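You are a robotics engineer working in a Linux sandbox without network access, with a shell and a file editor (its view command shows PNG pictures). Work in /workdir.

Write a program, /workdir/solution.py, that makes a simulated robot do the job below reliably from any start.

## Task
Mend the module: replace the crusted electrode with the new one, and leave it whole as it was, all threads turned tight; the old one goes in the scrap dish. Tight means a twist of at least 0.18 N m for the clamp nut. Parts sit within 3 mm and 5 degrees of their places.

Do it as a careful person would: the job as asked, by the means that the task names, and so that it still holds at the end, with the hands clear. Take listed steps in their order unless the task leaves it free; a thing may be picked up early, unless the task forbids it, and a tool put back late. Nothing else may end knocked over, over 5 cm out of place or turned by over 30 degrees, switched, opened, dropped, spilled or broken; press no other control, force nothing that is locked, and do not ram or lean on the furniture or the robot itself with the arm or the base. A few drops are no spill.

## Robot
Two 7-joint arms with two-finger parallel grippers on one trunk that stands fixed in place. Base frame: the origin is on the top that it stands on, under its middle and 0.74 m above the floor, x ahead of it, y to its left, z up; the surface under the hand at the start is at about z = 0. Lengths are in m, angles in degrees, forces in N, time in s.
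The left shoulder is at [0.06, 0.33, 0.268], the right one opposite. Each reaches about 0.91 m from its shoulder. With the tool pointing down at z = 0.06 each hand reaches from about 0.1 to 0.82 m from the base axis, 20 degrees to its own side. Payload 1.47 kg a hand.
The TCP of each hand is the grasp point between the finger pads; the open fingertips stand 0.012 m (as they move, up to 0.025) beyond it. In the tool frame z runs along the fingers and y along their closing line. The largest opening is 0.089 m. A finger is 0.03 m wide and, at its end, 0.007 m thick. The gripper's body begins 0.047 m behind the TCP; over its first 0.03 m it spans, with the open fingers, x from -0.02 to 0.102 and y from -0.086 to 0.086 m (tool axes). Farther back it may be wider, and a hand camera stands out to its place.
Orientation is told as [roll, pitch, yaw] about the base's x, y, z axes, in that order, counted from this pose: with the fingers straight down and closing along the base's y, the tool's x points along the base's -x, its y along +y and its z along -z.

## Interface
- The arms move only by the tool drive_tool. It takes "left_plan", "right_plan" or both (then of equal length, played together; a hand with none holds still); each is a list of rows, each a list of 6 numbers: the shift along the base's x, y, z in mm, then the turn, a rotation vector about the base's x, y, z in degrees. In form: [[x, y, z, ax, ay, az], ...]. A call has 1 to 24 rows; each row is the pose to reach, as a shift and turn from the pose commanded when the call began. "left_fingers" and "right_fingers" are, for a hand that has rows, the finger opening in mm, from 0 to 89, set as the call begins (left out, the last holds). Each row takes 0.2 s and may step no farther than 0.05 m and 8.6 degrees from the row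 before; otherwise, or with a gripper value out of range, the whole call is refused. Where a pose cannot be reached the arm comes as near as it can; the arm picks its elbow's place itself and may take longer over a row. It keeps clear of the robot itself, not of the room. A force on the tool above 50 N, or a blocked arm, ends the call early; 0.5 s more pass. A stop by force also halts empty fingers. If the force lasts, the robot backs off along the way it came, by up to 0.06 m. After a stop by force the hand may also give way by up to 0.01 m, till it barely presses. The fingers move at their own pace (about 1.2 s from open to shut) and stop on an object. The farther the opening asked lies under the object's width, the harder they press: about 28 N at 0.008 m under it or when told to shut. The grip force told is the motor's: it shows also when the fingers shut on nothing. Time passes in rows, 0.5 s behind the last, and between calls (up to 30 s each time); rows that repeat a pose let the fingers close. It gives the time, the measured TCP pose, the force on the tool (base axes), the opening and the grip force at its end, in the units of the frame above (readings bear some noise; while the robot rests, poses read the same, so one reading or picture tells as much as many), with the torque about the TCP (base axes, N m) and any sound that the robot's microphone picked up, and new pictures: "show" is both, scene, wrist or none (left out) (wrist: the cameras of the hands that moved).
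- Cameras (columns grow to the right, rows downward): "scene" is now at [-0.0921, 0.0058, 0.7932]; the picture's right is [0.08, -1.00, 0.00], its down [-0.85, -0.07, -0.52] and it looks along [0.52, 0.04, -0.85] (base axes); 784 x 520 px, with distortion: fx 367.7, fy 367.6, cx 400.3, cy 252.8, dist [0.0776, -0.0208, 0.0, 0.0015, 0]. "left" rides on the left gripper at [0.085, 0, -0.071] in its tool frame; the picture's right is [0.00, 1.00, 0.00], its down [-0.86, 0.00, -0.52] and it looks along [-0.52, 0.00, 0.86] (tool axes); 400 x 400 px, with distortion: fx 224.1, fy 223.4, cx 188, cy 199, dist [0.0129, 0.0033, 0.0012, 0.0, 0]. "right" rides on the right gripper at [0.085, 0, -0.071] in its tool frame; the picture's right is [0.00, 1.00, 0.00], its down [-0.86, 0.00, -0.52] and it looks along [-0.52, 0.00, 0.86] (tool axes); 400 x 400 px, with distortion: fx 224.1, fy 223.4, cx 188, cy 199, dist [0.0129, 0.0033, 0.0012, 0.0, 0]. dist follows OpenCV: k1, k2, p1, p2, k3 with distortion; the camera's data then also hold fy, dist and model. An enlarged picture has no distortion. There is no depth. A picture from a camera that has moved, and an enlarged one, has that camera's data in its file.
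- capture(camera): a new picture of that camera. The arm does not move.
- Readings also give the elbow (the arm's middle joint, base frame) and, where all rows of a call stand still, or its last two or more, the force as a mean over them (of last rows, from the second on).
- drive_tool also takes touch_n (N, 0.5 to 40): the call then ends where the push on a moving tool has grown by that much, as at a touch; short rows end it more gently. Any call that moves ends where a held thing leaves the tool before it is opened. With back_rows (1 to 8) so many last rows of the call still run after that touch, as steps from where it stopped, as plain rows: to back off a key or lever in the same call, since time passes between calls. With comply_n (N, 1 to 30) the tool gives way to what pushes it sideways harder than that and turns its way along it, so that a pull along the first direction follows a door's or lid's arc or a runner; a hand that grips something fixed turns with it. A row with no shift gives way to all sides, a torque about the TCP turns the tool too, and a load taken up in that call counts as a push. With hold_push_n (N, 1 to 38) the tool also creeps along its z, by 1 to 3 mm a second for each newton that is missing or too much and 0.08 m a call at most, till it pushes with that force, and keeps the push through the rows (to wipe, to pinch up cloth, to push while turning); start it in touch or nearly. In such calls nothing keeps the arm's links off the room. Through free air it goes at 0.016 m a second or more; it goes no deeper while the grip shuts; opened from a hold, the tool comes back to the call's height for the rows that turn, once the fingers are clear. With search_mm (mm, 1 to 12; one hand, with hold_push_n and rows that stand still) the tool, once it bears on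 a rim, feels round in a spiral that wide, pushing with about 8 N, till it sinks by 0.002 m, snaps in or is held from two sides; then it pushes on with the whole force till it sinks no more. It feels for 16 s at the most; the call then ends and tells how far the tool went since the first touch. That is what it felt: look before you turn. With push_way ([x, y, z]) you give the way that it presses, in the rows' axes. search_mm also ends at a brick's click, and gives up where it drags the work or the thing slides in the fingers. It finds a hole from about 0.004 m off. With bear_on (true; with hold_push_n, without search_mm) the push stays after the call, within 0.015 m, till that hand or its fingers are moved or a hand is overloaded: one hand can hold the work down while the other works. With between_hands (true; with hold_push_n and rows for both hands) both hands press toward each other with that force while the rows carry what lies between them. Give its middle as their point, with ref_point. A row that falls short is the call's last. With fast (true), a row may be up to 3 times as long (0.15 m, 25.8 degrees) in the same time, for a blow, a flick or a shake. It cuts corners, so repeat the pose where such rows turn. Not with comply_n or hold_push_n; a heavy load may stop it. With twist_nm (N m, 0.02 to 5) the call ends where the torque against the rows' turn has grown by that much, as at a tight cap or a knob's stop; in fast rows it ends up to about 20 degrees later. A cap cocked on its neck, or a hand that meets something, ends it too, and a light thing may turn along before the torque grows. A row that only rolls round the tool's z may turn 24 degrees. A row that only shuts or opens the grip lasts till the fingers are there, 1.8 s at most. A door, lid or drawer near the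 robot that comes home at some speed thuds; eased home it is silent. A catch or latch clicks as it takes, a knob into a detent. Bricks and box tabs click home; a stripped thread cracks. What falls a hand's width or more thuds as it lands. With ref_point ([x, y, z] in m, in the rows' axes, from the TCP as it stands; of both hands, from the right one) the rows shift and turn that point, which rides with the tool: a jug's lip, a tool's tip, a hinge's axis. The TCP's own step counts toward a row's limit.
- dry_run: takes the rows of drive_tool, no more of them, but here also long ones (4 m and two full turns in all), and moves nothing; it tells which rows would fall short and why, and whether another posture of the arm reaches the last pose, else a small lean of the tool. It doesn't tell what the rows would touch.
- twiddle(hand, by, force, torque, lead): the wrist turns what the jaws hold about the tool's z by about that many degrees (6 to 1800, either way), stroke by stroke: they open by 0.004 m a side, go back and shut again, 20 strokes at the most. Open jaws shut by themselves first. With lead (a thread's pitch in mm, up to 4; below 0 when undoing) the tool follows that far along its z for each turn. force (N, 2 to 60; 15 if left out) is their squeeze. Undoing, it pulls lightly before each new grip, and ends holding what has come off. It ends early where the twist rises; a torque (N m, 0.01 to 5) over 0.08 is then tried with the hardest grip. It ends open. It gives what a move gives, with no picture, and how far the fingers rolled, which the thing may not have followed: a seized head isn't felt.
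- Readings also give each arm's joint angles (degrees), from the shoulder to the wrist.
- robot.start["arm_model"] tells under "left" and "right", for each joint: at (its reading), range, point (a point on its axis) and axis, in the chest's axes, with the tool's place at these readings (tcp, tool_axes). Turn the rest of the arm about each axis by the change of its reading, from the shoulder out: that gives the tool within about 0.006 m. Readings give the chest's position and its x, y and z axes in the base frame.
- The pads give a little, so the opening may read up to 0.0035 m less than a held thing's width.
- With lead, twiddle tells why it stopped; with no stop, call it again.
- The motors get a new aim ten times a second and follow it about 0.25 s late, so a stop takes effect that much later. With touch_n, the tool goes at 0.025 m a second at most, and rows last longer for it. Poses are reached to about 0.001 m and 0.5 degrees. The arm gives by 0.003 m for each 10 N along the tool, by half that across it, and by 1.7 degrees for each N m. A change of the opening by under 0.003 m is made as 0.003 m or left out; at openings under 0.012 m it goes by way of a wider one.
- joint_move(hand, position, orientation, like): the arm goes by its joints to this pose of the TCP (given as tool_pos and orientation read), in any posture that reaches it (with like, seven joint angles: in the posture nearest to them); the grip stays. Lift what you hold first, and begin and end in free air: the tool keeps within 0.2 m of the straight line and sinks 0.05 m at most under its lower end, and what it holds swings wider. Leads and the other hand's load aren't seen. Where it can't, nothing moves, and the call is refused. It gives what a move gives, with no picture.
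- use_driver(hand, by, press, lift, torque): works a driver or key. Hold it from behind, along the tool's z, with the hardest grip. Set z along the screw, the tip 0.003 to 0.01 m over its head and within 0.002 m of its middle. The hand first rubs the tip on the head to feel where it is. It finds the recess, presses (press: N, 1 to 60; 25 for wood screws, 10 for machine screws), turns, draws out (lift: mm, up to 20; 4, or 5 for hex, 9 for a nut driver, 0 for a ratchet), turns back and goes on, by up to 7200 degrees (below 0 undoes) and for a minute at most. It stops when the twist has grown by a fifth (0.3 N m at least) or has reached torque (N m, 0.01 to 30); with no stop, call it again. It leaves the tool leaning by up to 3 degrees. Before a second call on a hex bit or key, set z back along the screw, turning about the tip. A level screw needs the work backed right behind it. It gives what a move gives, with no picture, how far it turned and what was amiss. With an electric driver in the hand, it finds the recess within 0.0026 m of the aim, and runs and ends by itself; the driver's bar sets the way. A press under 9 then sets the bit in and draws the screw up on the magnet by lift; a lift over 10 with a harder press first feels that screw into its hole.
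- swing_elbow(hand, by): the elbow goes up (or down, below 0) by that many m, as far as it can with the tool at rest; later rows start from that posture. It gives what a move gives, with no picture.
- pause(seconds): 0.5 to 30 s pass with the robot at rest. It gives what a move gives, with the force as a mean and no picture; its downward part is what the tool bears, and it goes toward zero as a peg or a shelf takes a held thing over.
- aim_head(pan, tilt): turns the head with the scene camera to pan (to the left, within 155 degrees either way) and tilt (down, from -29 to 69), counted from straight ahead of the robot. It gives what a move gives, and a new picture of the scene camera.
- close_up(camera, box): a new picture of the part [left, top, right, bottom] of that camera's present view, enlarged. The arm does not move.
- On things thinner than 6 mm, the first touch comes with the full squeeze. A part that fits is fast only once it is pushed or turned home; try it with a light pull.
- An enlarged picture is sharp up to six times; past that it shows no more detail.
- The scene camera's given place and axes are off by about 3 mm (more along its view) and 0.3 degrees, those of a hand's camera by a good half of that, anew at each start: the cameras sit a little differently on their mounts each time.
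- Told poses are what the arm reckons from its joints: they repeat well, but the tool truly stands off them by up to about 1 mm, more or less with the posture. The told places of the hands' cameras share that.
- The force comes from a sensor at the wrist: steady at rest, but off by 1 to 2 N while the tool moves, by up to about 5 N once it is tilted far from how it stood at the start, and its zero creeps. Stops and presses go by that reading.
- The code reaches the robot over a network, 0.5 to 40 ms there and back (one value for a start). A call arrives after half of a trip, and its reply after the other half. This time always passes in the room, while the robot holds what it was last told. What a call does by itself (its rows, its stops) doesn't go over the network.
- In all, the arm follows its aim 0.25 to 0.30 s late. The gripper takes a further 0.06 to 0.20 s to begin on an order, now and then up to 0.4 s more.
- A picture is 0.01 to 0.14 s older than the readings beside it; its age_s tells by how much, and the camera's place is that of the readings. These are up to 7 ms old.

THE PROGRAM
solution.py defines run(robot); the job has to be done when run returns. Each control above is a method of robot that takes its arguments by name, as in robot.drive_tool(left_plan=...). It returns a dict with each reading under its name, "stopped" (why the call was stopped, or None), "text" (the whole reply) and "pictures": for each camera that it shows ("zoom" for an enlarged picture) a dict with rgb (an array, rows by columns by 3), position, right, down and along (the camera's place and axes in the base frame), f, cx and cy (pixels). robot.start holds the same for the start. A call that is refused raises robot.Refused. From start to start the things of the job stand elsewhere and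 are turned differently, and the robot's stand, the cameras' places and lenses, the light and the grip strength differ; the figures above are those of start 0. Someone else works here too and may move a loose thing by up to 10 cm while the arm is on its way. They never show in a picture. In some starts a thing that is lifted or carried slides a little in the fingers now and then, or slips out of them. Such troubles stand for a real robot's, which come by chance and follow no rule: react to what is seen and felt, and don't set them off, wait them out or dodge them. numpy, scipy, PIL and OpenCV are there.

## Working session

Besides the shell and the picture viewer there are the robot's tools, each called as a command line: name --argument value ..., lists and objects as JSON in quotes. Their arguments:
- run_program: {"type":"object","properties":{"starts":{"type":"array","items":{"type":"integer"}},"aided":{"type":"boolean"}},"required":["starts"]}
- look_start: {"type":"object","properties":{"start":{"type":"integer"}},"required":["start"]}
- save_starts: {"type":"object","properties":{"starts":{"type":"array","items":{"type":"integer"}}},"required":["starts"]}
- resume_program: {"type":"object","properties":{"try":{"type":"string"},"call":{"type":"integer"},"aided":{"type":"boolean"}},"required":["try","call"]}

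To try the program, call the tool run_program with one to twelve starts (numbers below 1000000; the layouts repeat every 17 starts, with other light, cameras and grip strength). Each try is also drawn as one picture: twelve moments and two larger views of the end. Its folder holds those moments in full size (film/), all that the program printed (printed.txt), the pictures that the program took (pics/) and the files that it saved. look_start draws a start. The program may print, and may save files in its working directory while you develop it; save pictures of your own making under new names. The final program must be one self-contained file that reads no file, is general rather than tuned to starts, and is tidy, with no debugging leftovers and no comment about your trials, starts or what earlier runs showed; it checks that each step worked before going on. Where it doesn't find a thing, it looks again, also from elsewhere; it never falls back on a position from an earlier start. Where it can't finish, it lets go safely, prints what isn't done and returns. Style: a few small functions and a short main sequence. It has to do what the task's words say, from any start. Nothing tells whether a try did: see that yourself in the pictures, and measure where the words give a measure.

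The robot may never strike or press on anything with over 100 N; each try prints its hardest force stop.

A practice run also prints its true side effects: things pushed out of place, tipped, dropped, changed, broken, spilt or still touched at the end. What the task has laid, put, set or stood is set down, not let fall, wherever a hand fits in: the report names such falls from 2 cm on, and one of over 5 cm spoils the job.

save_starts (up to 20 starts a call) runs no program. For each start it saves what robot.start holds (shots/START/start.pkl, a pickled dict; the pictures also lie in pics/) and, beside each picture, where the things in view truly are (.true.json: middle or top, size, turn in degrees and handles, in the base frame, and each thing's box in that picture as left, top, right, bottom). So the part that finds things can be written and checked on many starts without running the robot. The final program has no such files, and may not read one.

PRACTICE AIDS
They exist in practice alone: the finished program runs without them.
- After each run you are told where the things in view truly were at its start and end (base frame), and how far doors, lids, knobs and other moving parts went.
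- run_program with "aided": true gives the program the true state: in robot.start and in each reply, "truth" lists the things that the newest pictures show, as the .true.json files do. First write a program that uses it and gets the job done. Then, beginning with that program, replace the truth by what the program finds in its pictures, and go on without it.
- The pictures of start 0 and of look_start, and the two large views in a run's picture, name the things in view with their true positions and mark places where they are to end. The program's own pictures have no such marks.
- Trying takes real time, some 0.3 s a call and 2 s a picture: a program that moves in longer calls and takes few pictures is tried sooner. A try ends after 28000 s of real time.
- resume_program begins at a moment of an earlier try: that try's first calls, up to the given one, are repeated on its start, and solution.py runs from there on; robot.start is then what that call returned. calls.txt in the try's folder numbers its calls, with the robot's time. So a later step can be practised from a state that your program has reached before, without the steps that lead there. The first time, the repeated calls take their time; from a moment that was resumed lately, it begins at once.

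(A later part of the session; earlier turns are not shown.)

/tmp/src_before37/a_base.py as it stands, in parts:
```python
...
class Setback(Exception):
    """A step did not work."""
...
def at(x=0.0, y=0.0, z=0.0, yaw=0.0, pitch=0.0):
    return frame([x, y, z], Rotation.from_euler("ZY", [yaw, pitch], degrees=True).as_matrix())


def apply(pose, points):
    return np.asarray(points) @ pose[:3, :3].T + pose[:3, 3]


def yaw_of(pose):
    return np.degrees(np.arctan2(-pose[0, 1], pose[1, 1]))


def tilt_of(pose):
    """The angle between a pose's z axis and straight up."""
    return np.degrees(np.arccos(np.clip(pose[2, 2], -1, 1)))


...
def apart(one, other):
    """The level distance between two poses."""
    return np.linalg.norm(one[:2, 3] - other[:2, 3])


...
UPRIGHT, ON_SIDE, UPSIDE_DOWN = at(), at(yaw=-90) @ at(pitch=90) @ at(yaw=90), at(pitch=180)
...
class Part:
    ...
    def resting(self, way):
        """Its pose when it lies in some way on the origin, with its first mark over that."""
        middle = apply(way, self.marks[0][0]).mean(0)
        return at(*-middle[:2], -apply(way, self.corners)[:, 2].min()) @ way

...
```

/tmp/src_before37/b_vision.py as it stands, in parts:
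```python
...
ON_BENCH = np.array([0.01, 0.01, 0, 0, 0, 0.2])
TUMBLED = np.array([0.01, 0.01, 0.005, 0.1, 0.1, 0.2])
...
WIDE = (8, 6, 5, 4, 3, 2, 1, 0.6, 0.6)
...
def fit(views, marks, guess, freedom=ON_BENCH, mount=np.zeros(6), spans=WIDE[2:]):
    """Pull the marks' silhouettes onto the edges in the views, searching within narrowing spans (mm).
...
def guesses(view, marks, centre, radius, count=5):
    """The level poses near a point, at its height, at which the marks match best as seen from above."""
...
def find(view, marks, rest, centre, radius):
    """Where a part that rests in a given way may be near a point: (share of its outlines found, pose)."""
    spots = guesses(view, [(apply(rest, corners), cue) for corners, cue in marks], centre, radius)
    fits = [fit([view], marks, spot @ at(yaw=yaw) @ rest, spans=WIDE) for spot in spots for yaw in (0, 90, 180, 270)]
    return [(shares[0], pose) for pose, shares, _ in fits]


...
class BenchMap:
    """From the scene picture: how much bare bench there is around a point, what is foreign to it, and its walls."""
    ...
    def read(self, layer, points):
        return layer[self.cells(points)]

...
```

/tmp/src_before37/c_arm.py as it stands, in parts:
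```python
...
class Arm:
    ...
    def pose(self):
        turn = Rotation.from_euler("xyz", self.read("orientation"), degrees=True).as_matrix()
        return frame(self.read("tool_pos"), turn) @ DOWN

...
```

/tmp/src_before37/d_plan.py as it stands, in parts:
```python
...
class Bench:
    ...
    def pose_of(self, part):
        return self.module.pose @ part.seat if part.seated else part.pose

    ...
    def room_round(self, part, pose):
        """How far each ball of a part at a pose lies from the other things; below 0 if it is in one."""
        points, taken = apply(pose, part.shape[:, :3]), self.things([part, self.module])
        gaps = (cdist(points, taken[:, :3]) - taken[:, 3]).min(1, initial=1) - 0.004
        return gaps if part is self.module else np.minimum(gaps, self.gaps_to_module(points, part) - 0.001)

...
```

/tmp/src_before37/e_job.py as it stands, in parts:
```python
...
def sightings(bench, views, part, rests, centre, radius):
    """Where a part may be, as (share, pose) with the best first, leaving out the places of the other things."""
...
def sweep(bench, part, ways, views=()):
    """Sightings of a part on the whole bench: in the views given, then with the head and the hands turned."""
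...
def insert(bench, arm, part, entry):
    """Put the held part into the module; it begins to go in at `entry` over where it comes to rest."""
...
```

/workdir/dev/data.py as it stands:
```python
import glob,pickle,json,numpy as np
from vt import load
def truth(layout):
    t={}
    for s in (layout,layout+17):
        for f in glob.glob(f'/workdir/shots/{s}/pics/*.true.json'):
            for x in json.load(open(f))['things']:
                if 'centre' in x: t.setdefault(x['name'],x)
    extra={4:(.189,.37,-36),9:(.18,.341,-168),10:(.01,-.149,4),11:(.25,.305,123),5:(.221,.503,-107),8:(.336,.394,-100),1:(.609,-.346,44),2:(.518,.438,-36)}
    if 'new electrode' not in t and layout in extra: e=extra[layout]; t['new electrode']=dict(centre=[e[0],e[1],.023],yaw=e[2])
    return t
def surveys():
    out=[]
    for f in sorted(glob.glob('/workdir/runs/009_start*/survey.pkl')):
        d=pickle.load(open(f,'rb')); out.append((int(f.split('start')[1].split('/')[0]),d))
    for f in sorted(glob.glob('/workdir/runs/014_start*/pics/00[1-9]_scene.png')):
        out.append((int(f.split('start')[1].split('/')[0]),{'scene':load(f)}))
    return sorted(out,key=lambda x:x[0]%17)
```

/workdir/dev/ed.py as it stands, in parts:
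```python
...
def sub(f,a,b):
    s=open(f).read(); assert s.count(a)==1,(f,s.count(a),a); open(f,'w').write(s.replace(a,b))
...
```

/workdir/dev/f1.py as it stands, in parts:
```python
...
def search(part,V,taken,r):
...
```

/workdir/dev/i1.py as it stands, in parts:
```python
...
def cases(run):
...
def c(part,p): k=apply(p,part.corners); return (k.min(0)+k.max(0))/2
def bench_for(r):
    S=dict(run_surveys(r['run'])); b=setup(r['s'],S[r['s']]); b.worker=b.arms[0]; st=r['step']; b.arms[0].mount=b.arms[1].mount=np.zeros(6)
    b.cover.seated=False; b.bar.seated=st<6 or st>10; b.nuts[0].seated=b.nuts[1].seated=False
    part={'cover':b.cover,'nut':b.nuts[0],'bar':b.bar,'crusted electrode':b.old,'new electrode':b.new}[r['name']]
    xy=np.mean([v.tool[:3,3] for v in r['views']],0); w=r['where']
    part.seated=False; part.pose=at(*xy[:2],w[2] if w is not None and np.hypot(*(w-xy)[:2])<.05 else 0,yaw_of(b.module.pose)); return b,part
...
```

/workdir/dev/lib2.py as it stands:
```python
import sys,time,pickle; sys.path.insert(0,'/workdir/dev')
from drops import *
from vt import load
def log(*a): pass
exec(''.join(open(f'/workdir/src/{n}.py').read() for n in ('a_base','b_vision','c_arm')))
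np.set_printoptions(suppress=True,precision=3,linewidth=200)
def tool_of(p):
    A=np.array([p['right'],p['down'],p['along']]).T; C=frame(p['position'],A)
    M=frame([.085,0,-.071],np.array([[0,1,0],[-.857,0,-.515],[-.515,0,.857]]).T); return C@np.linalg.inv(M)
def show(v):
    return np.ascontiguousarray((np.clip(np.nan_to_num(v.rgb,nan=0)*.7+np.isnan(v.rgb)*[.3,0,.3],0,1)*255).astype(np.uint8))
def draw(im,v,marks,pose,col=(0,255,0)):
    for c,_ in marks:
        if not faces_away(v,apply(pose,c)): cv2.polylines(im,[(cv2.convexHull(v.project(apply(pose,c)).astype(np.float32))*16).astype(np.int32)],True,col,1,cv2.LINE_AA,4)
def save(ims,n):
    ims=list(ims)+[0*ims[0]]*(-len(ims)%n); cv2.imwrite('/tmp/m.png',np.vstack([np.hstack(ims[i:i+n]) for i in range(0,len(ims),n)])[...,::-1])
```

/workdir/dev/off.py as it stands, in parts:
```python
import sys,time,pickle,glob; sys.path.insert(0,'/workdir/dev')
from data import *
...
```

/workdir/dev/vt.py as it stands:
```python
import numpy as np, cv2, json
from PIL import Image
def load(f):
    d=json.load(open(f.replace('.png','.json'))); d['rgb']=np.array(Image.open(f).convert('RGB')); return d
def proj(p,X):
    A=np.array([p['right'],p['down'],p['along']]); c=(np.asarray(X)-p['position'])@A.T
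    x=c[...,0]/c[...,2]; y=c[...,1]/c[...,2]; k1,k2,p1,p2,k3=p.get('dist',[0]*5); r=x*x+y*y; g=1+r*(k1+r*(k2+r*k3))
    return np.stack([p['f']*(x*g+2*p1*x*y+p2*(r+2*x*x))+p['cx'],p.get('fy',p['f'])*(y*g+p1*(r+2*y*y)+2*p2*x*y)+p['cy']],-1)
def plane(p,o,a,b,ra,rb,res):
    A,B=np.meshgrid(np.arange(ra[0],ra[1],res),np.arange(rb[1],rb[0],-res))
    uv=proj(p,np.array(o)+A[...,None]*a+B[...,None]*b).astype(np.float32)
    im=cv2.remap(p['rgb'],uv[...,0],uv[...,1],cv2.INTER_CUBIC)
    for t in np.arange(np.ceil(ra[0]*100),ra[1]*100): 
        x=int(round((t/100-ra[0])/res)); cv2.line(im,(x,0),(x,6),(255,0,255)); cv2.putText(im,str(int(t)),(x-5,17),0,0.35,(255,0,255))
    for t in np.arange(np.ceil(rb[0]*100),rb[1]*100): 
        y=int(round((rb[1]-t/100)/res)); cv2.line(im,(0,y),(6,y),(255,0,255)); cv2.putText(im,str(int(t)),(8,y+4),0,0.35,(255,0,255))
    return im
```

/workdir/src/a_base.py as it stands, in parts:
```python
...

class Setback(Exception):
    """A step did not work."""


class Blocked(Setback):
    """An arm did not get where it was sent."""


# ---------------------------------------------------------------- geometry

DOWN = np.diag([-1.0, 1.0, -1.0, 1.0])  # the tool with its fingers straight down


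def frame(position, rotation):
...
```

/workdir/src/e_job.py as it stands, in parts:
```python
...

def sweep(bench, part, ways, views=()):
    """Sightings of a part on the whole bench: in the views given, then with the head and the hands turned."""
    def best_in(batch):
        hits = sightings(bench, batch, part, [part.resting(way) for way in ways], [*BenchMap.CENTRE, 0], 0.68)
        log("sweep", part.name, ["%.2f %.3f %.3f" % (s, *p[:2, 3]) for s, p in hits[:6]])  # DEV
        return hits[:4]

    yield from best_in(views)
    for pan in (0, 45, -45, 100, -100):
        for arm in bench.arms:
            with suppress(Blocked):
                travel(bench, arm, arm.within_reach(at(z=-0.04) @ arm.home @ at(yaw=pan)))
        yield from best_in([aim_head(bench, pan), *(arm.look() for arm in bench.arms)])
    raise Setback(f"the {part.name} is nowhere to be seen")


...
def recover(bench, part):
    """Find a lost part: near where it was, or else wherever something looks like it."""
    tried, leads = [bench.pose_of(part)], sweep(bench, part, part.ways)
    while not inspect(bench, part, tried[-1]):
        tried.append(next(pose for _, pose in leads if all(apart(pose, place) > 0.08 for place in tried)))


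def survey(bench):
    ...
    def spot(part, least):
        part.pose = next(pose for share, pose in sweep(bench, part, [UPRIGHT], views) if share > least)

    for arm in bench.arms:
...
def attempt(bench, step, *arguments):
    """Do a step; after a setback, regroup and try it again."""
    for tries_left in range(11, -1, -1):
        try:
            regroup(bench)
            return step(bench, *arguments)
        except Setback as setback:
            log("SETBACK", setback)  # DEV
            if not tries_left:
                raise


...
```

```bash
cd /workdir; awk '$0 ~ /12[5-9][0-9]\.[0-9]/ || $0 ~ /130[0-9]\.[0-9]/' runs/036_start616/calls.txt | cut -c1-260 | tail -24; head -12 runs/036_start616/log.txt | cut -c1-200; grep -v "^ *[0-9.]* *SETBACK" runs/036_start616/printed.txt | head -20 | cut -c1-250; cat dev/i1.py; cat dev/pv.py
```

```text
397 1256.6 s joint_move
398 1256.6 s capture
399 1258.2 s joint_move
400 1258.2 s capture
401 1259.8 s joint_move
402 1259.8 s capture
403 1261.4 s joint_move
404 1261.4 s capture
405 1295.3 s joint_move
406 1295.3 s capture
407 1297.8 s joint_move
408 1299.0 s joint_move
409 1300.9 s joint_move
410 1306.1 s joint_move
411 1306.1 s capture
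412 1308.6 s joint_move
413 1308.6 s capture
   0.0 == find the parts
  12.9 sweep module ['0.87 0.203 0.073', '0.87 0.203 0.073', '0.79 0.208 0.069', '0.79 0.208 0.069', '0.76 0.212 0.077', '0.76 0.212 0.077']
  12.9 sweep dish ['0.98 0.198 -0.193', '0.98 0.198 -0.193', '0.94 0.206 -0.191', '0.94 0.206 -0.191', '0.49 0.187 -0.186', '0.49 0.187 -0.186']
  12.9 sweep new electrode ['0.88 0.190 0.370', '0.88 0.190 0.370', '0.83 0.188 0.360', '0.83 0.188 0.360', '0.82 0.188 0.360', '0.82 0.188 0.360']
  12.9 worker left [[-1.0, 0.0, 0.26], [0.98, 0.17, 1.11], [0.01, 1.0, 0.9], [-0.14, -0.99, 0.81]]
  12.9 == measure the module
  44.5 calibrate [0.76 0.71 0.69 0.71] (-0.9 0.5 -2.1 | -0.1 0.2 0.1) truth err 0.4 0.2 yaw -0.1 z 0.061/0.025 tilt 0/0
  44.5 == take the cover off
  52.5 locate module 0.86 (-0.3 0.2 -0.0 | -0.0 -0.0 0.1) truth err 0.2 0.4 yaw -0.0 z 0.061/0.025 tilt 0/0
  52.5 take cover left lean 0 tilt 0
  55.1 locate module 0.86 (0.2 0.2 -0.0 | -0.0 -0.0 0.0) truth err 0.4 0.6 yaw -0.0 z 0.061/0.025 tilt 0/0
  58.1    settle (0.4 0.1 0.1 | -0.2 0.1 0.0)
Stopped because the right arm fell short: None. Not done: take the bar off, find the crusted electrode, scrap the crusted electrode, fit the new electrode, put the bar on, screw a nut tight, screw a nut tight, put the cover on, draw the hands back
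"""offline inspect on the pictures of a run: cases are (run_start, time of the inspect line)"""
from off import *
import off,re,ast
from vt import load
from lib2 import tool_of,show,draw,save
def cases(run):
    for d in sorted(glob.glob(f'/workdir/runs/{run}_start*')):
        L=open(d+'/log.txt').read().split('\n'); s=int(d.split('start')[1])
        caps=[float(l.split()[1]) for l in open(d+'/calls.txt') if l.split()[3].startswith('capture')]
        pics=[f for f in sorted(glob.glob(d+'/pics/*.png'),key=lambda f:int(f.split('/')[-1].split('_')[0])) if '/000_' not in f and 'scene' not in f]
        assert len(caps)==len(pics),(d,len(caps),len(pics))
        cal=[l for l in L if ' calibrate ' in l]; seen=[]; step=0; where=None
        for l in L:
            if ' == ' in l: step+=1
            m=re.match(r' *([\d.]+) slip .* at \[(.*?)\]',l)
            if m: where=np.array(m[2].split(),float)
            m=re.match(r' *([\d.]+) inspect ([a-z ]+) (\[.*)',l)
            if not m: continue
            t=float(m[1]); T=ast.literal_eval(m[3]); k=int(np.argmin(np.abs(np.array(caps)-t)))
            key=(m[2],str([np.round(x['centre'],2).tolist() for x in T]))
            if key in seen or not T: continue
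            seen.append(key)
            c=np.array(re.search(r'\((.*?)\)',cal[-1])[1].replace('|','').split(),float)*np.repeat([.001,1],3)
            side=re.search(r'worker (\w+)','\n'.join(L))[1]
            V=[View(p:=load(f),displaced(at(),c) if side in f else np.eye(4),tool_of(p),hand_outlines(.05)) for f in pics[k-3:k+1]]
            yield dict(id=f'{s}@{t:.0f}',s=s,name=m[2],truth=T,views=V,step=step,where=where,run=run)
def c(part,p): k=apply(p,part.corners); return (k.min(0)+k.max(0))/2
def bench_for(r):
    S=dict(run_surveys(r['run'])); b=setup(r['s'],S[r['s']]); b.worker=b.arms[0]; st=r['step']; b.arms[0].mount=b.arms[1].mount=np.zeros(6)
    b.cover.seated=False; b.bar.seated=st<6 or st>10; b.nuts[0].seated=b.nuts[1].seated=False
    part={'cover':b.cover,'nut':b.nuts[0],'bar':b.bar,'crusted electrode':b.old,'new electrode':b.new}[r['name']]
    xy=np.mean([v.tool[:3,3] for v in r['views']],0); w=r['where']
    part.seated=False; part.pose=at(*xy[:2],w[2] if w is not None and np.hypot(*(w-xy)[:2])<.05 else 0,yaw_of(b.module.pose)); return b,part
def show_verdicts(part,verdicts,views): global VD; VD=sorted(verdicts,key=lambda v:-v[0])
off.show_verdicts=show_verdicts
if __name__=='__main__':
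  for r in cases(sys.argv[1]):
    if not any(a in r['id'] or a in r['name'] or a=='all' for a in sys.argv[2:]): continue
    b,part=bench_for(r); off.look_round=lambda *a: r['views']; t0=time.time(); P=part.pose
    ok=inspect(b,part,part.pose); t=min(r['truth'],key=lambda t:np.linalg.norm(t['centre'][:2]-(c(part,part.pose) if ok else P[:3,3])[:2]))
    e=1000*(c(part,part.pose)-t['centre'])
    print(r['id'],r['name'][:7],'truth z %.3f tilt %d d %.2f|'%(t['centre'][2],t['tilt'],np.hypot(*(P[:2,3]-t['centre'][:2]))),('err %s tilt %.0f'%(e.round(0),tilt_of(part.pose)) if ok else 'none'),['%.2f/%.0f/%.0f'%(s,tilt_of(p),1000*np.linalg.norm(c(part,p)-t['centre'])) for s,p in VD[:4]],'%.0fs'%(time.time()-t0),flush=True)
"""pv.py RUN START T0 T1 ... : names of hand pictures in a time window"""
import glob,sys
d=f'/workdir/runs/{sys.argv[1]}_start{sys.argv[2]}'
caps=[float(l.split()[1]) for l in open(d+'/calls.txt') if l.split()[3].startswith('capture')]
pics=[f for f in sorted(glob.glob(d+'/pics/*.png'),key=lambda f:int(f.split('/')[-1].split('_')[0])) if '/000_' not in f and 'scene' not in f]
print(*[p for p,t in zip(pics,caps) if float(sys.argv[3])<t<float(sys.argv[4])])
```

View /workdir/runs/036_start616/film.png

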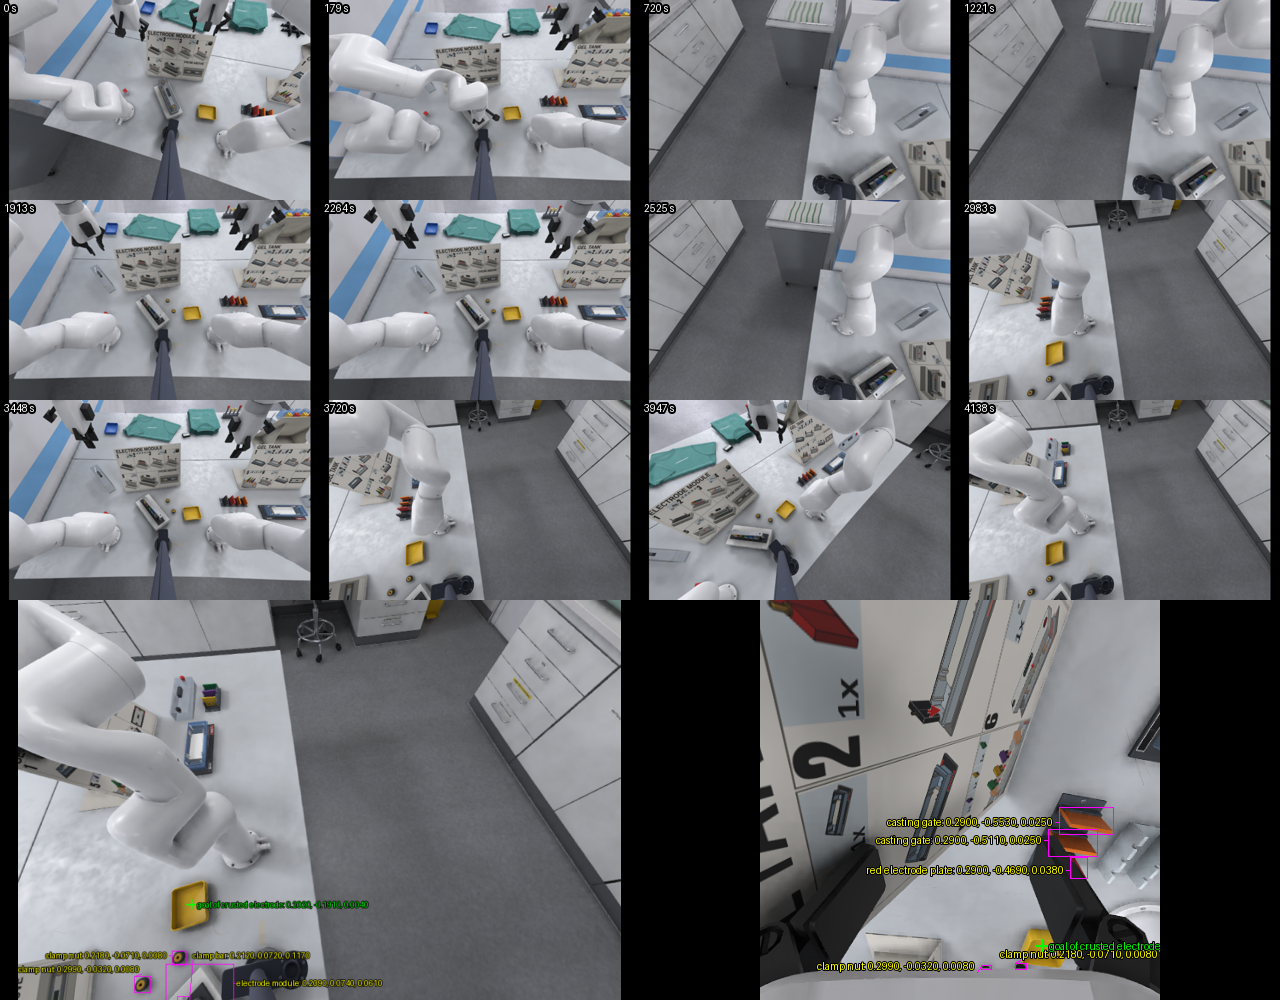

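```bash
cd /workdir; cat > /tmp/roll.py <<'E'
import glob,re,ast,numpy as np
out=[]
for d in sorted(glob.glob('/workdir/runs/0[23]*_start*')):
    try: L=open(d+'/log.txt').read().split('\n')
    except: continue
    where=None; mod=None
    for l in L:
        m=re.search(r"sweep module \['[\d.]+ ([-\d.]+) ([-\d.]+)'",l)
        if m and mod is None: mod=np.array([float(m[1]),float(m[2])])
        m=re.match(r' *([\d.]+) slip ([a-z ]+) at \[(.*?)\]',l)
        if m: where=np.array(m[3].split(),float); nm=m[2]; t=m[1]; n=0
        m=re.match(r' *([\d.]+) inspect ([a-z ]+) (\[.*)',l)
        if m and where is not None and m[2]==nm:
            T=ast.literal_eval(m[3]); n+=1
            if not T: continue
            ds=[np.hypot(*(np.array(x['centre'])[:2]-where[:2])) for x in T]
            k=int(np.argmin(ds))
            out.append((round(ds[k],2),nm,d.split('/')[-1],t,n,None if mod is None else round(float(np.hypot(*(np.array(T[k]['centre'])[:2]-mod))),2),len(T))); where=None
out.sort(reverse=True); print(len(out)); [print(o) for o in out[:16]]
E
python3 /tmp/roll.py; grep -l "sweep nut\|sweep crusted\|sweep cover" runs/0[23]*/log.txt
```

```text
130
(np.float64(0.32), 'crusted electrode', '029_start564', '357.1', 1, 0.34, 1)
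(np.float64(0.23), 'cover', '029_start574', '64.1', 1, 0.28, 1)
(np.float64(0.18), 'crusted electrode', '034_start596', '385.9', 1, 0.18, 1)
(np.float64(0.17), 'nut', '034_start603', '208.4', 1, 0.08, 2)
(np.float64(0.17), 'bar', '036_start615', '398.6', 1, 0.17, 1)
(np.float64(0.16), 'nut', '036_start620', '322.1', 1, 0.14, 2)
(np.float64(0.16), 'nut', '029_start568', '310.7', 1, 0.26, 2)
(np.float64(0.15), 'nut', '029_start566', '352.7', 1, 0.13, 2)
(np.float64(0.15), 'nut', '029_start563', '174.3', 1, 0.19, 2)
(np.float64(0.14), 'nut', '034_start602', '282.9', 1, 0.2, 2)
(np.float64(0.14), 'nut', '030_start585', '353.2', 1, 0.18, 2)
(np.float64(0.14), 'nut', '029_start566', '179.6', 1, 0.18, 2)
(np.float64(0.14), 'crusted electrode', '036_start614', '4272.3', 1, 0.12, 1)
(np.float64(0.14), 'bar', '036_start613', '325.4', 1, 0.14, 1)
(np.float64(0.14), 'bar', '034_start606', '401.9', 1, 0.13, 1)
(np.float64(0.13), 'nut', '030_start581', '281.2', 1, 0.19, 2)
runs/026_start314/log.txt
runs/029_start564/log.txt
runs/030_start581/log.txt
runs/030_start583/log.txt
runs/034_start603/log.txt
```

```bash
cd /workdir; cat dev/ed.py; cat > /tmp/e1.py <<'E'
import sys; sys.path.insert(0,'/workdir/dev')
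from ed import *
sub(A,'''class Setback(Exception):
    """A step did not work."""


class Blocked(Setback):
    """An arm did not get where it was sent."""
''','''class Setback(Exception):
    """A step did not work."""
    cost = 1  # of the patience that there is for a step


class Blocked(Setback):
    """An arm did not get where it was sent."""


class NotFound(Setback):
    """A whole search was in vain."""
    cost = 4
''')
sub(J,'''def sweep(bench, part, ways, views=()):
    """Sightings of a part on the whole bench: in the views given, then with the head and the hands turned."""
    def best_in(batch):
        hits = sightings(bench, batch, part, [part.resting(way) for way in ways], [*BenchMap.CENTRE, 0], 0.68)
''','''def sweep(bench, part, ways, centre, radius, views=()):
    """Sightings of a part around a point: in the views given, then with the head and the hands turned."""
    def best_in(batch):
        hits = sightings(bench, batch, part, [part.resting(way) for way in ways], [*centre, 0], radius)
''')
sub(J,'''        return hits[:4]

    yield''','''        return hits[:3]

    yield''')
sub(J,'''raise Setback(f"the {part.name} is nowhere to be seen")''','''raise NotFound(f"the {part.name} is nowhere to be seen")''')
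sub(J,'''    """Find a lost part: near where it was, or else wherever something looks like it."""
    tried, leads = [bench.pose_of(part)], sweep(bench, part, part.ways)
''','''    """Find a lost part: where it was, or else wherever something looks like it within rolling distance."""
    tried = [bench.pose_of(part)]
    leads = sweep(bench, part, part.ways, tried[0][:2, 3], 0.38)
''')
sub(J,'''        part.pose = next(pose for share, pose in sweep(bench, part, [UPRIGHT], views) if share > least)
''','''        hits = sweep(bench, part, [UPRIGHT], BenchMap.CENTRE, 0.68, views)
        part.pose = next(pose for share, pose in hits if share > least)
''')
sub(J,'''    for tries_left in range(11, -1, -1):
        try:''','''    patience = 12
    while True:
        try:''')
sub(J,'''            if not tries_left:
                raise
''','''            patience -= setback.cost
            if patience <= 0:
                raise
''')
E
python3 /tmp/e1.py; cat dev/off.py | head -40; cd dev; time python3 i1.py 036 614@393 616@3 623@3 2>&1 | cut -c1-200
```

```text
A,B,C,D,J=(f'/workdir/src/{n}.py' for n in ('a_base','b_vision','c_arm','d_plan','e_job'))
def sub(f,a,b):
    s=open(f).read(); assert s.count(a)==1,(f,s.count(a),a); open(f,'w').write(s.replace(a,b))
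def between(f,a,b,new):
    s=open(f).read(); i=s.index(a); j=s.index(b,i+1) if b else len(s); open(f,'w').write(s[:i]+new+s[j:])
import sys,time,pickle,glob; sys.path.insert(0,'/workdir/dev')
from data import *
def log(*a): pass
exec(''.join(open(f'/workdir/src/{n}.py').read() for n in ('a_base','b_vision','c_arm','d_plan','e_job')))
np.set_printoptions(suppress=True,precision=3,linewidth=200)
DISH={9:(.226,-.174,-119),11:(.203,-.178,-71)}
class Fake: start=pickle.load(open('/workdir/shots/0/start.pkl','rb'))
def setq(a,q):
    T=a.linkage(q)[2]; a.readings.update({a.side+'_joint angles':q,a.side+'_tool_pos':T[:3,3],a.side+'_orientation':Rotation.from_matrix((T@DOWN)[:3,:3]).as_euler('xyz',degrees=True)})
def tr(s):
    t=truth(s%17)
    if s%17 in DISH: e=DISH[s%17]; t['scrap dish']=dict(centre=e[:2],yaw=e[2])
    return t
def setup(s,d):
    t=tr(s); b=Bench(Fake); P=lambda n: at(*t[n]['centre'][:2],yaw=t[n]['yaw'])
    b.module.pose,b.new.pose,b.dish.pose,b.leaflet.pose=P('electrode module'),P('new electrode'),P('scrap dish'),P('module leaflet')
    for a in b.arms: setq(a,a.solve(a.home))
    known=np.concatenate([b.things(),b.stands[b.stands[:,2]<.3],*[a.at_home for a in b.arms]])
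    b.map=BenchMap(View(d['scene']),known,[b.module.pose,b.dish.pose,at(.13,.13),at(.13,-.13)]); return b
def run_surveys(run):
    out=[]
    for d in sorted(glob.glob(f'/workdir/runs/{run}_start*')):
        f=sorted(glob.glob(d+'/pics/*.png')); i=[k for k,x in enumerate(f) if x.endswith('scene.png') and '/000_' not in x][0]
        out.append((int(d.split('start')[1]),{x.split('_')[-1][:-4]:load(x) for x in f[i:i+3]}))
    return out
614@393 bar truth z 0.033 tilt 16 d 0.12| none ['0.32/0/30', '0.32/0/30', '0.28/0/37', '0.28/0/37'] 56s
616@385 bar truth z 0.117 tilt 8 d 0.00| none ['0.41/7/1', '0.39/90/128', '0.39/90/125', '0.39/90/126'] 54s
623@336 bar truth z 0.010 tilt 90 d 0.11| err [-1.  0. -0.] tilt 90 ['0.59/90/1', '0.50/90/14', '0.50/90/13', '0.49/81/1'] 55s
real	2m49.698s
user	2m48.214s
sys	0m0.220s
```

```bash
cd /workdir/dev; cat > i2.py <<'E'
"""raw scores of hypotheses for the bar"""
from i1 import *
import off
n={}
for run in sys.argv[1:]:
  for r in cases(run):
    if r['name']!='bar': continue
    n[r['s']]=n.get(r['s'],0)+1
    if n[r['s']]>2: continue
    b,part=bench_for(r); V=r['views']; t=r['truth'][0]; module=b.module.pose; place=part.pose
    def raw(g,fr):
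        p,s,_=fit(V,part.marks,g,fr,np.zeros(6),WIDE); room=b.room_round(part,p)
        return np.sort(s)[1:].mean()-(np.mean(room<0)>.6 or room.min()>.01 and fr is TUMBLED),p
    def fmt(v): return '%.2f/%.0f/%.0f'%(v[0],tilt_of(v[1]),1000*np.linalg.norm(c(part,v[1])-t['centre']))
    t0=time.time()
    seat=raw(module@part.seat,ON_BENCH)
    below=max([raw(at(*place[:2,3],z,yaw_of(place)),TUMBLED) for z in np.arange(.045,max(place[2,3],.05),.01)],key=lambda v:v[0])
    hits=sightings(b,V,part,[part.resting(at(pitch=17))],[*place[:2,3],0],.25)[:8]
    lean=sorted([raw(p,TUMBLED) for _,p in hits],key=lambda v:-v[0])
    print(r['id'],'truth z %.3f tilt %d'%(t['centre'][2],t['tilt']),'seat',fmt(seat),'below',fmt(below),'lean',[fmt(v) for v in lean[:3]],'%.0fs'%(time.time()-t0),flush=True)
E
(python3 i2.py 036 > /tmp/i2a.txt 2>&1 &) ; python3 i2.py 029 030 034 > /tmp/i2b.txt 2>&1; sleep 20; cat /tmp/i2a.txt /tmp/i2b.txt
```

```text
609@432 truth z 0.051 tilt 180 seat 0.26/0/76 below 0.23/1/44 lean ['0.46/10/15', '-0.75/15/266'] 15s
613@341 truth z 0.006 tilt 0 seat 0.17/0/171 below 0.22/4/167 lean ['-0.53/28/21'] 15s
614@393 truth z 0.033 tilt 16 seat 0.20/0/138 below 0.24/3/132 lean [] 14s
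615@415 truth z 0.006 tilt 0 seat 0.25/0/196 below 0.21/14/198 lean [] 14s
616@385 truth z 0.117 tilt 8 seat 0.32/0/12 below 0.51/7/1 lean ['0.28/19/233', '0.19/17/230'] 14s
623@336 truth z 0.010 tilt 90 seat 0.26/0/153 below 0.28/20/119 lean ['-0.80/16/176'] 14s
561@328 truth z 0.105 tilt 0 seat 0.65/0/0 below 0.67/2/1 lean [] 14s
566@521 truth z 0.006 tilt 180 seat 0.18/0/170 below 0.27/3/120 lean ['0.41/17/67', '-0.74/19/110', '-0.77/18/267'] 14s
567@484 truth z 0.006 tilt 0 seat 0.18/0/300 below -0.89/6/47 lean ['-0.46/14/15', '-0.47/16/20', '-0.67/20/167'] 13s
569@470 truth z 0.006 tilt 0 seat 0.12/0/332 below -0.98/1/46 lean ['-0.44/11/13'] 14s
570@348 truth z 0.105 tilt 0 seat 0.63/0/0 below 0.68/0/1 lean ['0.17/18/239'] 15s
578@347 truth z 0.105 tilt 0 seat 0.66/0/0 below 0.73/0/1 lean ['-0.79/17/224', '-0.80/16/220'] 15s
590@447 truth z 0.105 tilt 0 seat 0.62/0/0 below 0.71/0/1 lean ['-0.80/14/224'] 14s
594@498 truth z 0.051 tilt 0 seat 0.34/0/67 below 0.23/19/69 lean [] 14s
595@354 truth z 0.006 tilt 180 seat 0.33/0/168 below 0.17/6/170 lean [] 14s
596@330 truth z 0.105 tilt 0 seat 0.22/0/24 below 0.37/8/16 lean [] 14s
597@409 truth z 0.010 tilt 90 seat 0.23/0/162 below 0.25/11/147 lean ['-0.71/17/148'] 14s
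600@378 truth z 0.105 tilt 0 seat 0.16/0/14 below 0.27/7/25 lean [] 13s
604@581 truth z 0.006 tilt 180 seat 0.23/0/162 below 0.30/18/158 lean ['0.34/16/42'] 13s
606@416 truth z 0.006 tilt 0 seat 0.21/0/173 below 0.31/22/167 lean [] 13s
```

```bash
cd /workdir/dev; cat > i3.py <<'E'
from i1 import *
for r in cases('036'):
    if r['id']!='614@393': continue
    b,part=bench_for(r); V=r['views']; t=r['truth'][0]; print(t)
    for pitch in (16,-16):
        p=at(*t['centre'],yaw=t['yaw'],pitch=pitch)@at(z=-.006)
        q,s,_=fit(V,part.marks,p,TUMBLED,np.zeros(6),WIDE); print(pitch,s,q[:3,3],tilt_of(q),c(part,q), np.mean(b.room_round(part,q)<0),b.room_round(part,q).min(),b.map.read(b.map.foreign,q[:3,3]))
        for m in part.marks: print('   ',fit(V,[m],q,np.zeros(6),np.zeros(6),WIDE[-2:])[1])
    for v in V:
        h=find(v,part.marks,part.resting(at(pitch=17)),[*part.pose[:2,3],0],.25); h.sort(key=lambda x:-x[0])
        print(['%.2f/%.0f'%(s,1000*np.linalg.norm(c(part,p)-t['centre'])) for s,p in h[:5]], min(1000*np.linalg.norm(c(part,p)-t['centre']) for s,p in h))
    break
E
python3 i3.py
```

```text
{'centre': [0.329, 0.298, 0.033], 'yaw': 56.0, 'tilt': 16}
16 [0.152 0.248 0.151 0.246] [0.333 0.301 0.031] 12.498644810571326 [0.334 0.302 0.037] 0.18181818181818182 -0.001 False
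    [0.194 0.157 0.32  0.149]
    [0.    0.256 0.092 0.   ]
    [0.188 0.312 0.042 0.583]
-16 [0.66  0.881 0.877 0.908] [0.33  0.299 0.026] 16.51450496981887 [0.329 0.298 0.032] 0.0 0.005182982581992041 False
    [0.471 0.852 0.65  0.722]
    [0.    0.771 0.979 1.   ]
    [1. 1. 1. 1.]
['0.32/84', '0.31/329', '0.31/314', '0.29/86', '0.28/105'] 82.91467386282238
['0.41/17', '0.40/109', '0.34/252', '0.33/19', '0.33/110'] 16.69225903037918
['0.41/146', '0.34/157', '0.32/146', '0.31/94', '0.30/160'] 89.96360632661761
['0.43/140', '0.38/132', '0.36/138', '0.30/132', '0.27/149'] 118.43832902672104
```

```bash
cd /workdir; grep -H " slip " runs/0*/log.txt | grep -v staged | sed 's/runs\///; s/\/log.txt//' | cut -c1-210 | tail -50; ls -d runs/0* | wc -l; grep -n "def after_slip" -A12 dev/devlog.py
```

```text
021_start310: 322.9 slip bar at [0.208 0.073 0.176]
021_start310: 356.4 slip crusted electrode at [ 0.296 -0.073  0.24 ]
021_start314:  51.1 slip cover at [0.277 0.19  0.131]
028_start536: 539.7 slip bar at [ 0.164 -0.055  0.02 ] stopped in row 5 (left hand): the held thing left the tool; the commanded pose is now the measured one
029_start561: 315.7 slip bar at [ 0.478 -0.039  0.12 ] stopped in row 6 (left hand): the held thing left the tool; the commanded pose is now the measured one
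029_start561:1002.6 slip cover at [0.465 0.089 0.016] None
029_start562: 375.5 slip crusted electrode at [ 0.61  -0.173  0.118] None
029_start563: 174.3 slip nut at [0.425 0.368 0.138] None
029_start564: 357.1 slip crusted electrode at [0.525 0.042 0.141] None
029_start564: 486.7 slip crusted electrode at [0.681 0.24  0.029] stopped in row 9 (left hand): the held thing left the tool; the commanded pose is now the measured one
029_start566: 179.6 slip nut at [0.314 0.298 0.138] None
029_start566: 352.7 slip nut at [0.464 0.357 0.138] None
029_start566: 508.8 slip bar at [0.429 0.334 0.14 ] None
029_start567: 469.7 slip bar at [0.641 0.31  0.017] None
029_start567: 588.7 slip nut at [0.522 0.198 0.016] None
029_start567: 689.0 slip nut at [0.557 0.233 0.032] None
029_start568: 310.7 slip nut at [0.573 0.093 0.134] None
029_start569: 452.4 slip bar at [0.441 0.467 0.024] None
029_start570: 331.3 slip bar at [0.281 0.176 0.125] stopped in row 7 (left hand): the held thing left the tool; the commanded pose is now the measured one
029_start572:  49.8 slip cover at [0.235 0.103 0.07 ] stopped in row 7 (left hand): the held thing left the tool; the commanded pose is now the measured one
029_start572: 236.6 slip nut at [0.323 0.118 0.107] None
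029_start572: 551.2 slip bar at [0.273 0.058 0.11 ] None
029_start574:  64.1 slip cover at [0.548 0.103 0.143] None
029_start576: 297.4 slip nut at [0.43  0.182 0.126] None
030_start592:  50.4 slip cover at [0.475 0.15  0.14 ] stopped in row 6 (left hand): the held thing left the tool; the commanded pose is now the measured one
030_start592: 708.9 slip new electrode at [0.3   0.11  0.016] stopped in row 22 (right hand): the held thing left the tool; the commanded pose is now the measured one
030_start592: 856.5 slip new electrode at [0.646 0.133 0.047] stopped in row 11 (left hand): the held thing left the tool; the commanded pose is now the measured one
030_start592: 985.4 slip new electrode at [0.593 0.093 0.11 ] stopped in row 17 (left hand): the held thing left the tool; the commanded pose is now the measured one
034_start603:  60.3 slip cover at [0.484 0.256 0.018] stopped in row 7 (left hand): the held thing left the tool; the commanded pose is now the measured one
034_start604:  91.8 slip cover at [0.441 0.409 0.016] stopped in row 19 (left hand): the held thing left the tool; the commanded pose is now the measured one
178
24:def after_slip(arm,part,reply):
25-    log('slip',part.name,'at',part.pose[:3,3].round(3),reply['stopped'])
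26-def show_verdicts(part,verdicts,views):
27-    log('inspect',part.name,[{k:t[k] for k in ('centre','yaw','tilt')} for t in _truths(part)])
28-    for s,p in sorted(verdicts,key=lambda v:-v[0])[:5]: log('    %.2f'%s,p[:3,3].round(3),'tilt %.0f'%tilt_of(p),against_truth(part,p))
```

```bash
cd /workdir/dev; cat > i3.py <<'E'
from i1 import *
for r in cases('036'):
    if r['id']!='614@393': continue
    b,part=bench_for(r); V=r['views']; t=r['truth'][0]; print(t)
    for pitch in (13,15,17,19):
      rest=part.resting(at(pitch=pitch))
      for v in V:
        spots=guesses(v,[(apply(rest,k),cue) for k,cue in part.marks[1:]],[*part.pose[:2,3],0],.25)
        h=[fit([v],part.marks,s@rest,spans=WIDE) for s in spots]
        print(pitch,['%.2f/%.0f/%.0f'%(s[0],1000*np.linalg.norm(c(part,p)-t['centre']),1000*np.linalg.norm(c(part,g@rest)-t['centre'])) for (p,s,_),g in zip(h,spots)])
    break
E
python3 i3.py
```

```text
{'centre': [0.329, 0.298, 0.033], 'yaw': 56.0, 'tilt': 16}
13 ['0.51/180/180', '0.28/218/216', '0.35/319/318', '0.32/341/343', '0.34/179/179']
13 ['0.37/217/218', '0.15/142/140', '0.58/268/268', '0.20/115/112', '0.27/281/280']
13 ['0.30/105/102', '0.33/56/61', '0.40/29/28', '0.34/91/86', '0.30/78/83']
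13 ['0.29/152/150', '0.41/120/122', '0.43/247/246', '0.22/127/131', '0.34/172/169']
15 ['0.33/200/203', '0.48/179/180', '0.28/204/204', '0.38/178/179', '0.35/197/197']
15 ['0.41/212/211', '0.32/140/141', '0.26/270/274', '0.16/142/140', '0.34/120/115']
15 ['0.52/21/22', '0.42/78/79', '0.45/33/29', '0.33/59/59', '0.31/78/79']
15 ['0.26/147/146', '0.56/124/126', '0.31/112/114', '0.27/179/175', '0.25/69/68']
17 ['0.37/204/205', '0.49/179/178', '0.42/176/176', '0.28/325/327', '0.24/195/196']
17 ['0.30/207/206', '0.35/139/140', '0.14/142/141', '0.35/266/261', '0.28/120/116']
17 ['0.31/104/103', '0.35/78/76', '0.38/59/57', '0.50/27/27', '0.51/34/35']
17 ['0.24/147/149', '0.34/171/170', '0.32/119/119', '0.30/104/107', '0.33/112/113']
19 ['0.31/205/206', '0.38/192/195', '0.35/173/173', '0.22/197/197', '0.30/316/313']
19 ['0.23/271/275', '0.29/138/138', '0.35/203/204', '0.34/240/241', '0.34/264/262']
19 ['0.44/23/26', '0.49/43/47', '0.31/103/100', '0.38/61/60', '0.25/91/95']
19 ['0.30/170/169', '0.24/112/117', '0.20/136/137', '0.31/118/120', '0.40/105/104']
```

```bash
cd /workdir/dev; cat > i3.py <<'E'
from i1 import *
for r in cases('036'):
    if r['id']!='614@393': continue
    b,part=bench_for(r); V=r['views']; t=r['truth'][0]; print(t); module=b.module.pose
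    def fmt(p,s): return '%.2f/%.0f/%.0f'%(np.sort(s)[1:].mean(),tilt_of(p),1000*np.linalg.norm(c(part,p)-t['centre']))
    for z in (0,.025,.045,.062):
        hits=[h for v in V for h in find(v,part.marks,at(),[*module[:2,3],z],.2)]
        hits.sort(key=lambda h:-h[0]); seen=[]
        for s,p in hits:
            if any(apart(p,q)<.004 for q in seen): continue
            seen.append(p)
            if len(seen)>6: break
            print(z,'%.2f %.0f'%(s,1000*np.linalg.norm(c(part,p)-t['centre'])),[fmt(*fit(V,part.marks,p,fr,np.zeros(6),sp)[:2]) for fr,sp in ((TUMBLED,WIDE),(3*TUMBLED,WIDE),(3*TUMBLED,(16,14,12,10)+WIDE),(3*TUMBLED,(24,20,20,16,14,12,10)+WIDE))])
    break
E
python3 i3.py
```

```text
{'centre': [0.329, 0.298, 0.033], 'yaw': 56.0, 'tilt': 16}
0 0.65 37 ['0.37/1/29', '0.37/1/29', '0.42/3/26', '0.42/28/26']
0 0.52 30 ['0.35/3/26', '0.35/4/26', '0.39/7/15', '0.65/14/5']
0 0.51 180 ['0.23/7/176', '0.25/13/176', '0.26/7/175', '0.23/32/175']
0 0.46 165 ['0.21/2/165', '0.21/4/165', '0.21/58/154', '0.12/68/164']
0 0.46 90 ['0.17/5/91', '0.19/9/91', '0.23/4/92', '0.22/35/90']
0 0.40 138 ['0.16/5/137', '0.18/6/136', '0.24/2/132', '0.28/7/142']
0.025 0.59 7 ['0.29/1/7', '0.29/7/7', '0.35/11/7', '0.61/9/10']
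0.025 0.50 107 ['0.28/2/107', '0.28/2/107', '0.44/28/98', '0.16/38/103']
0.025 0.46 93 ['0.22/15/91', '0.22/30/90', '0.25/41/90', '0.21/51/92']
0.025 0.46 287 ['0.13/11/283', '0.17/29/284', '0.18/21/279', '0.19/9/280']
0.025 0.42 140 ['0.29/31/137', '0.31/49/136', '0.31/39/137', '0.31/37/137']
0.025 0.41 133 ['0.26/4/132', '0.26/5/132', '0.29/7/132', '0.24/30/131']
0.045 0.49 273 ['0.15/4/268', '0.15/7/267', '0.19/12/271', '0.18/10/279']
0.045 0.44 141 ['0.34/20/139', '0.36/28/138', '0.28/67/137', '0.31/54/136']
0.045 0.40 160 ['0.18/5/157', '0.17/9/157', '0.24/10/153', '0.29/44/152']
0.045 0.39 210 ['0.21/5/206', '0.22/8/207', '0.26/10/207', '0.27/8/207']
0.045 0.38 110 ['0.13/2/111', '0.14/24/111', '0.15/32/116', '0.14/49/104']
0.045 0.37 133 ['0.21/4/131', '0.21/6/131', '0.14/23/122', '0.22/11/115']
0.062 0.47 143 ['0.19/10/142', '0.19/18/142', '0.21/10/144', '0.18/22/150']
0.062 0.43 261 ['0.20/3/266', '0.21/3/266', '0.16/21/264', '0.17/13/270']
0.062 0.39 62 ['0.17/3/63', '0.17/4/63', '0.29/48/70', '0.28/47/70']
0.062 0.38 93 ['0.22/6/89', '0.22/15/89', '0.19/28/87', '0.17/40/84']
0.062 0.37 316 ['0.15/3/312', '0.14/3/311', '0.16/5/306', '0.12/52/314']
0.062 0.35 226 ['0.21/6/229', '0.22/11/229', '0.28/8/231', '0.29/9/231']
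```

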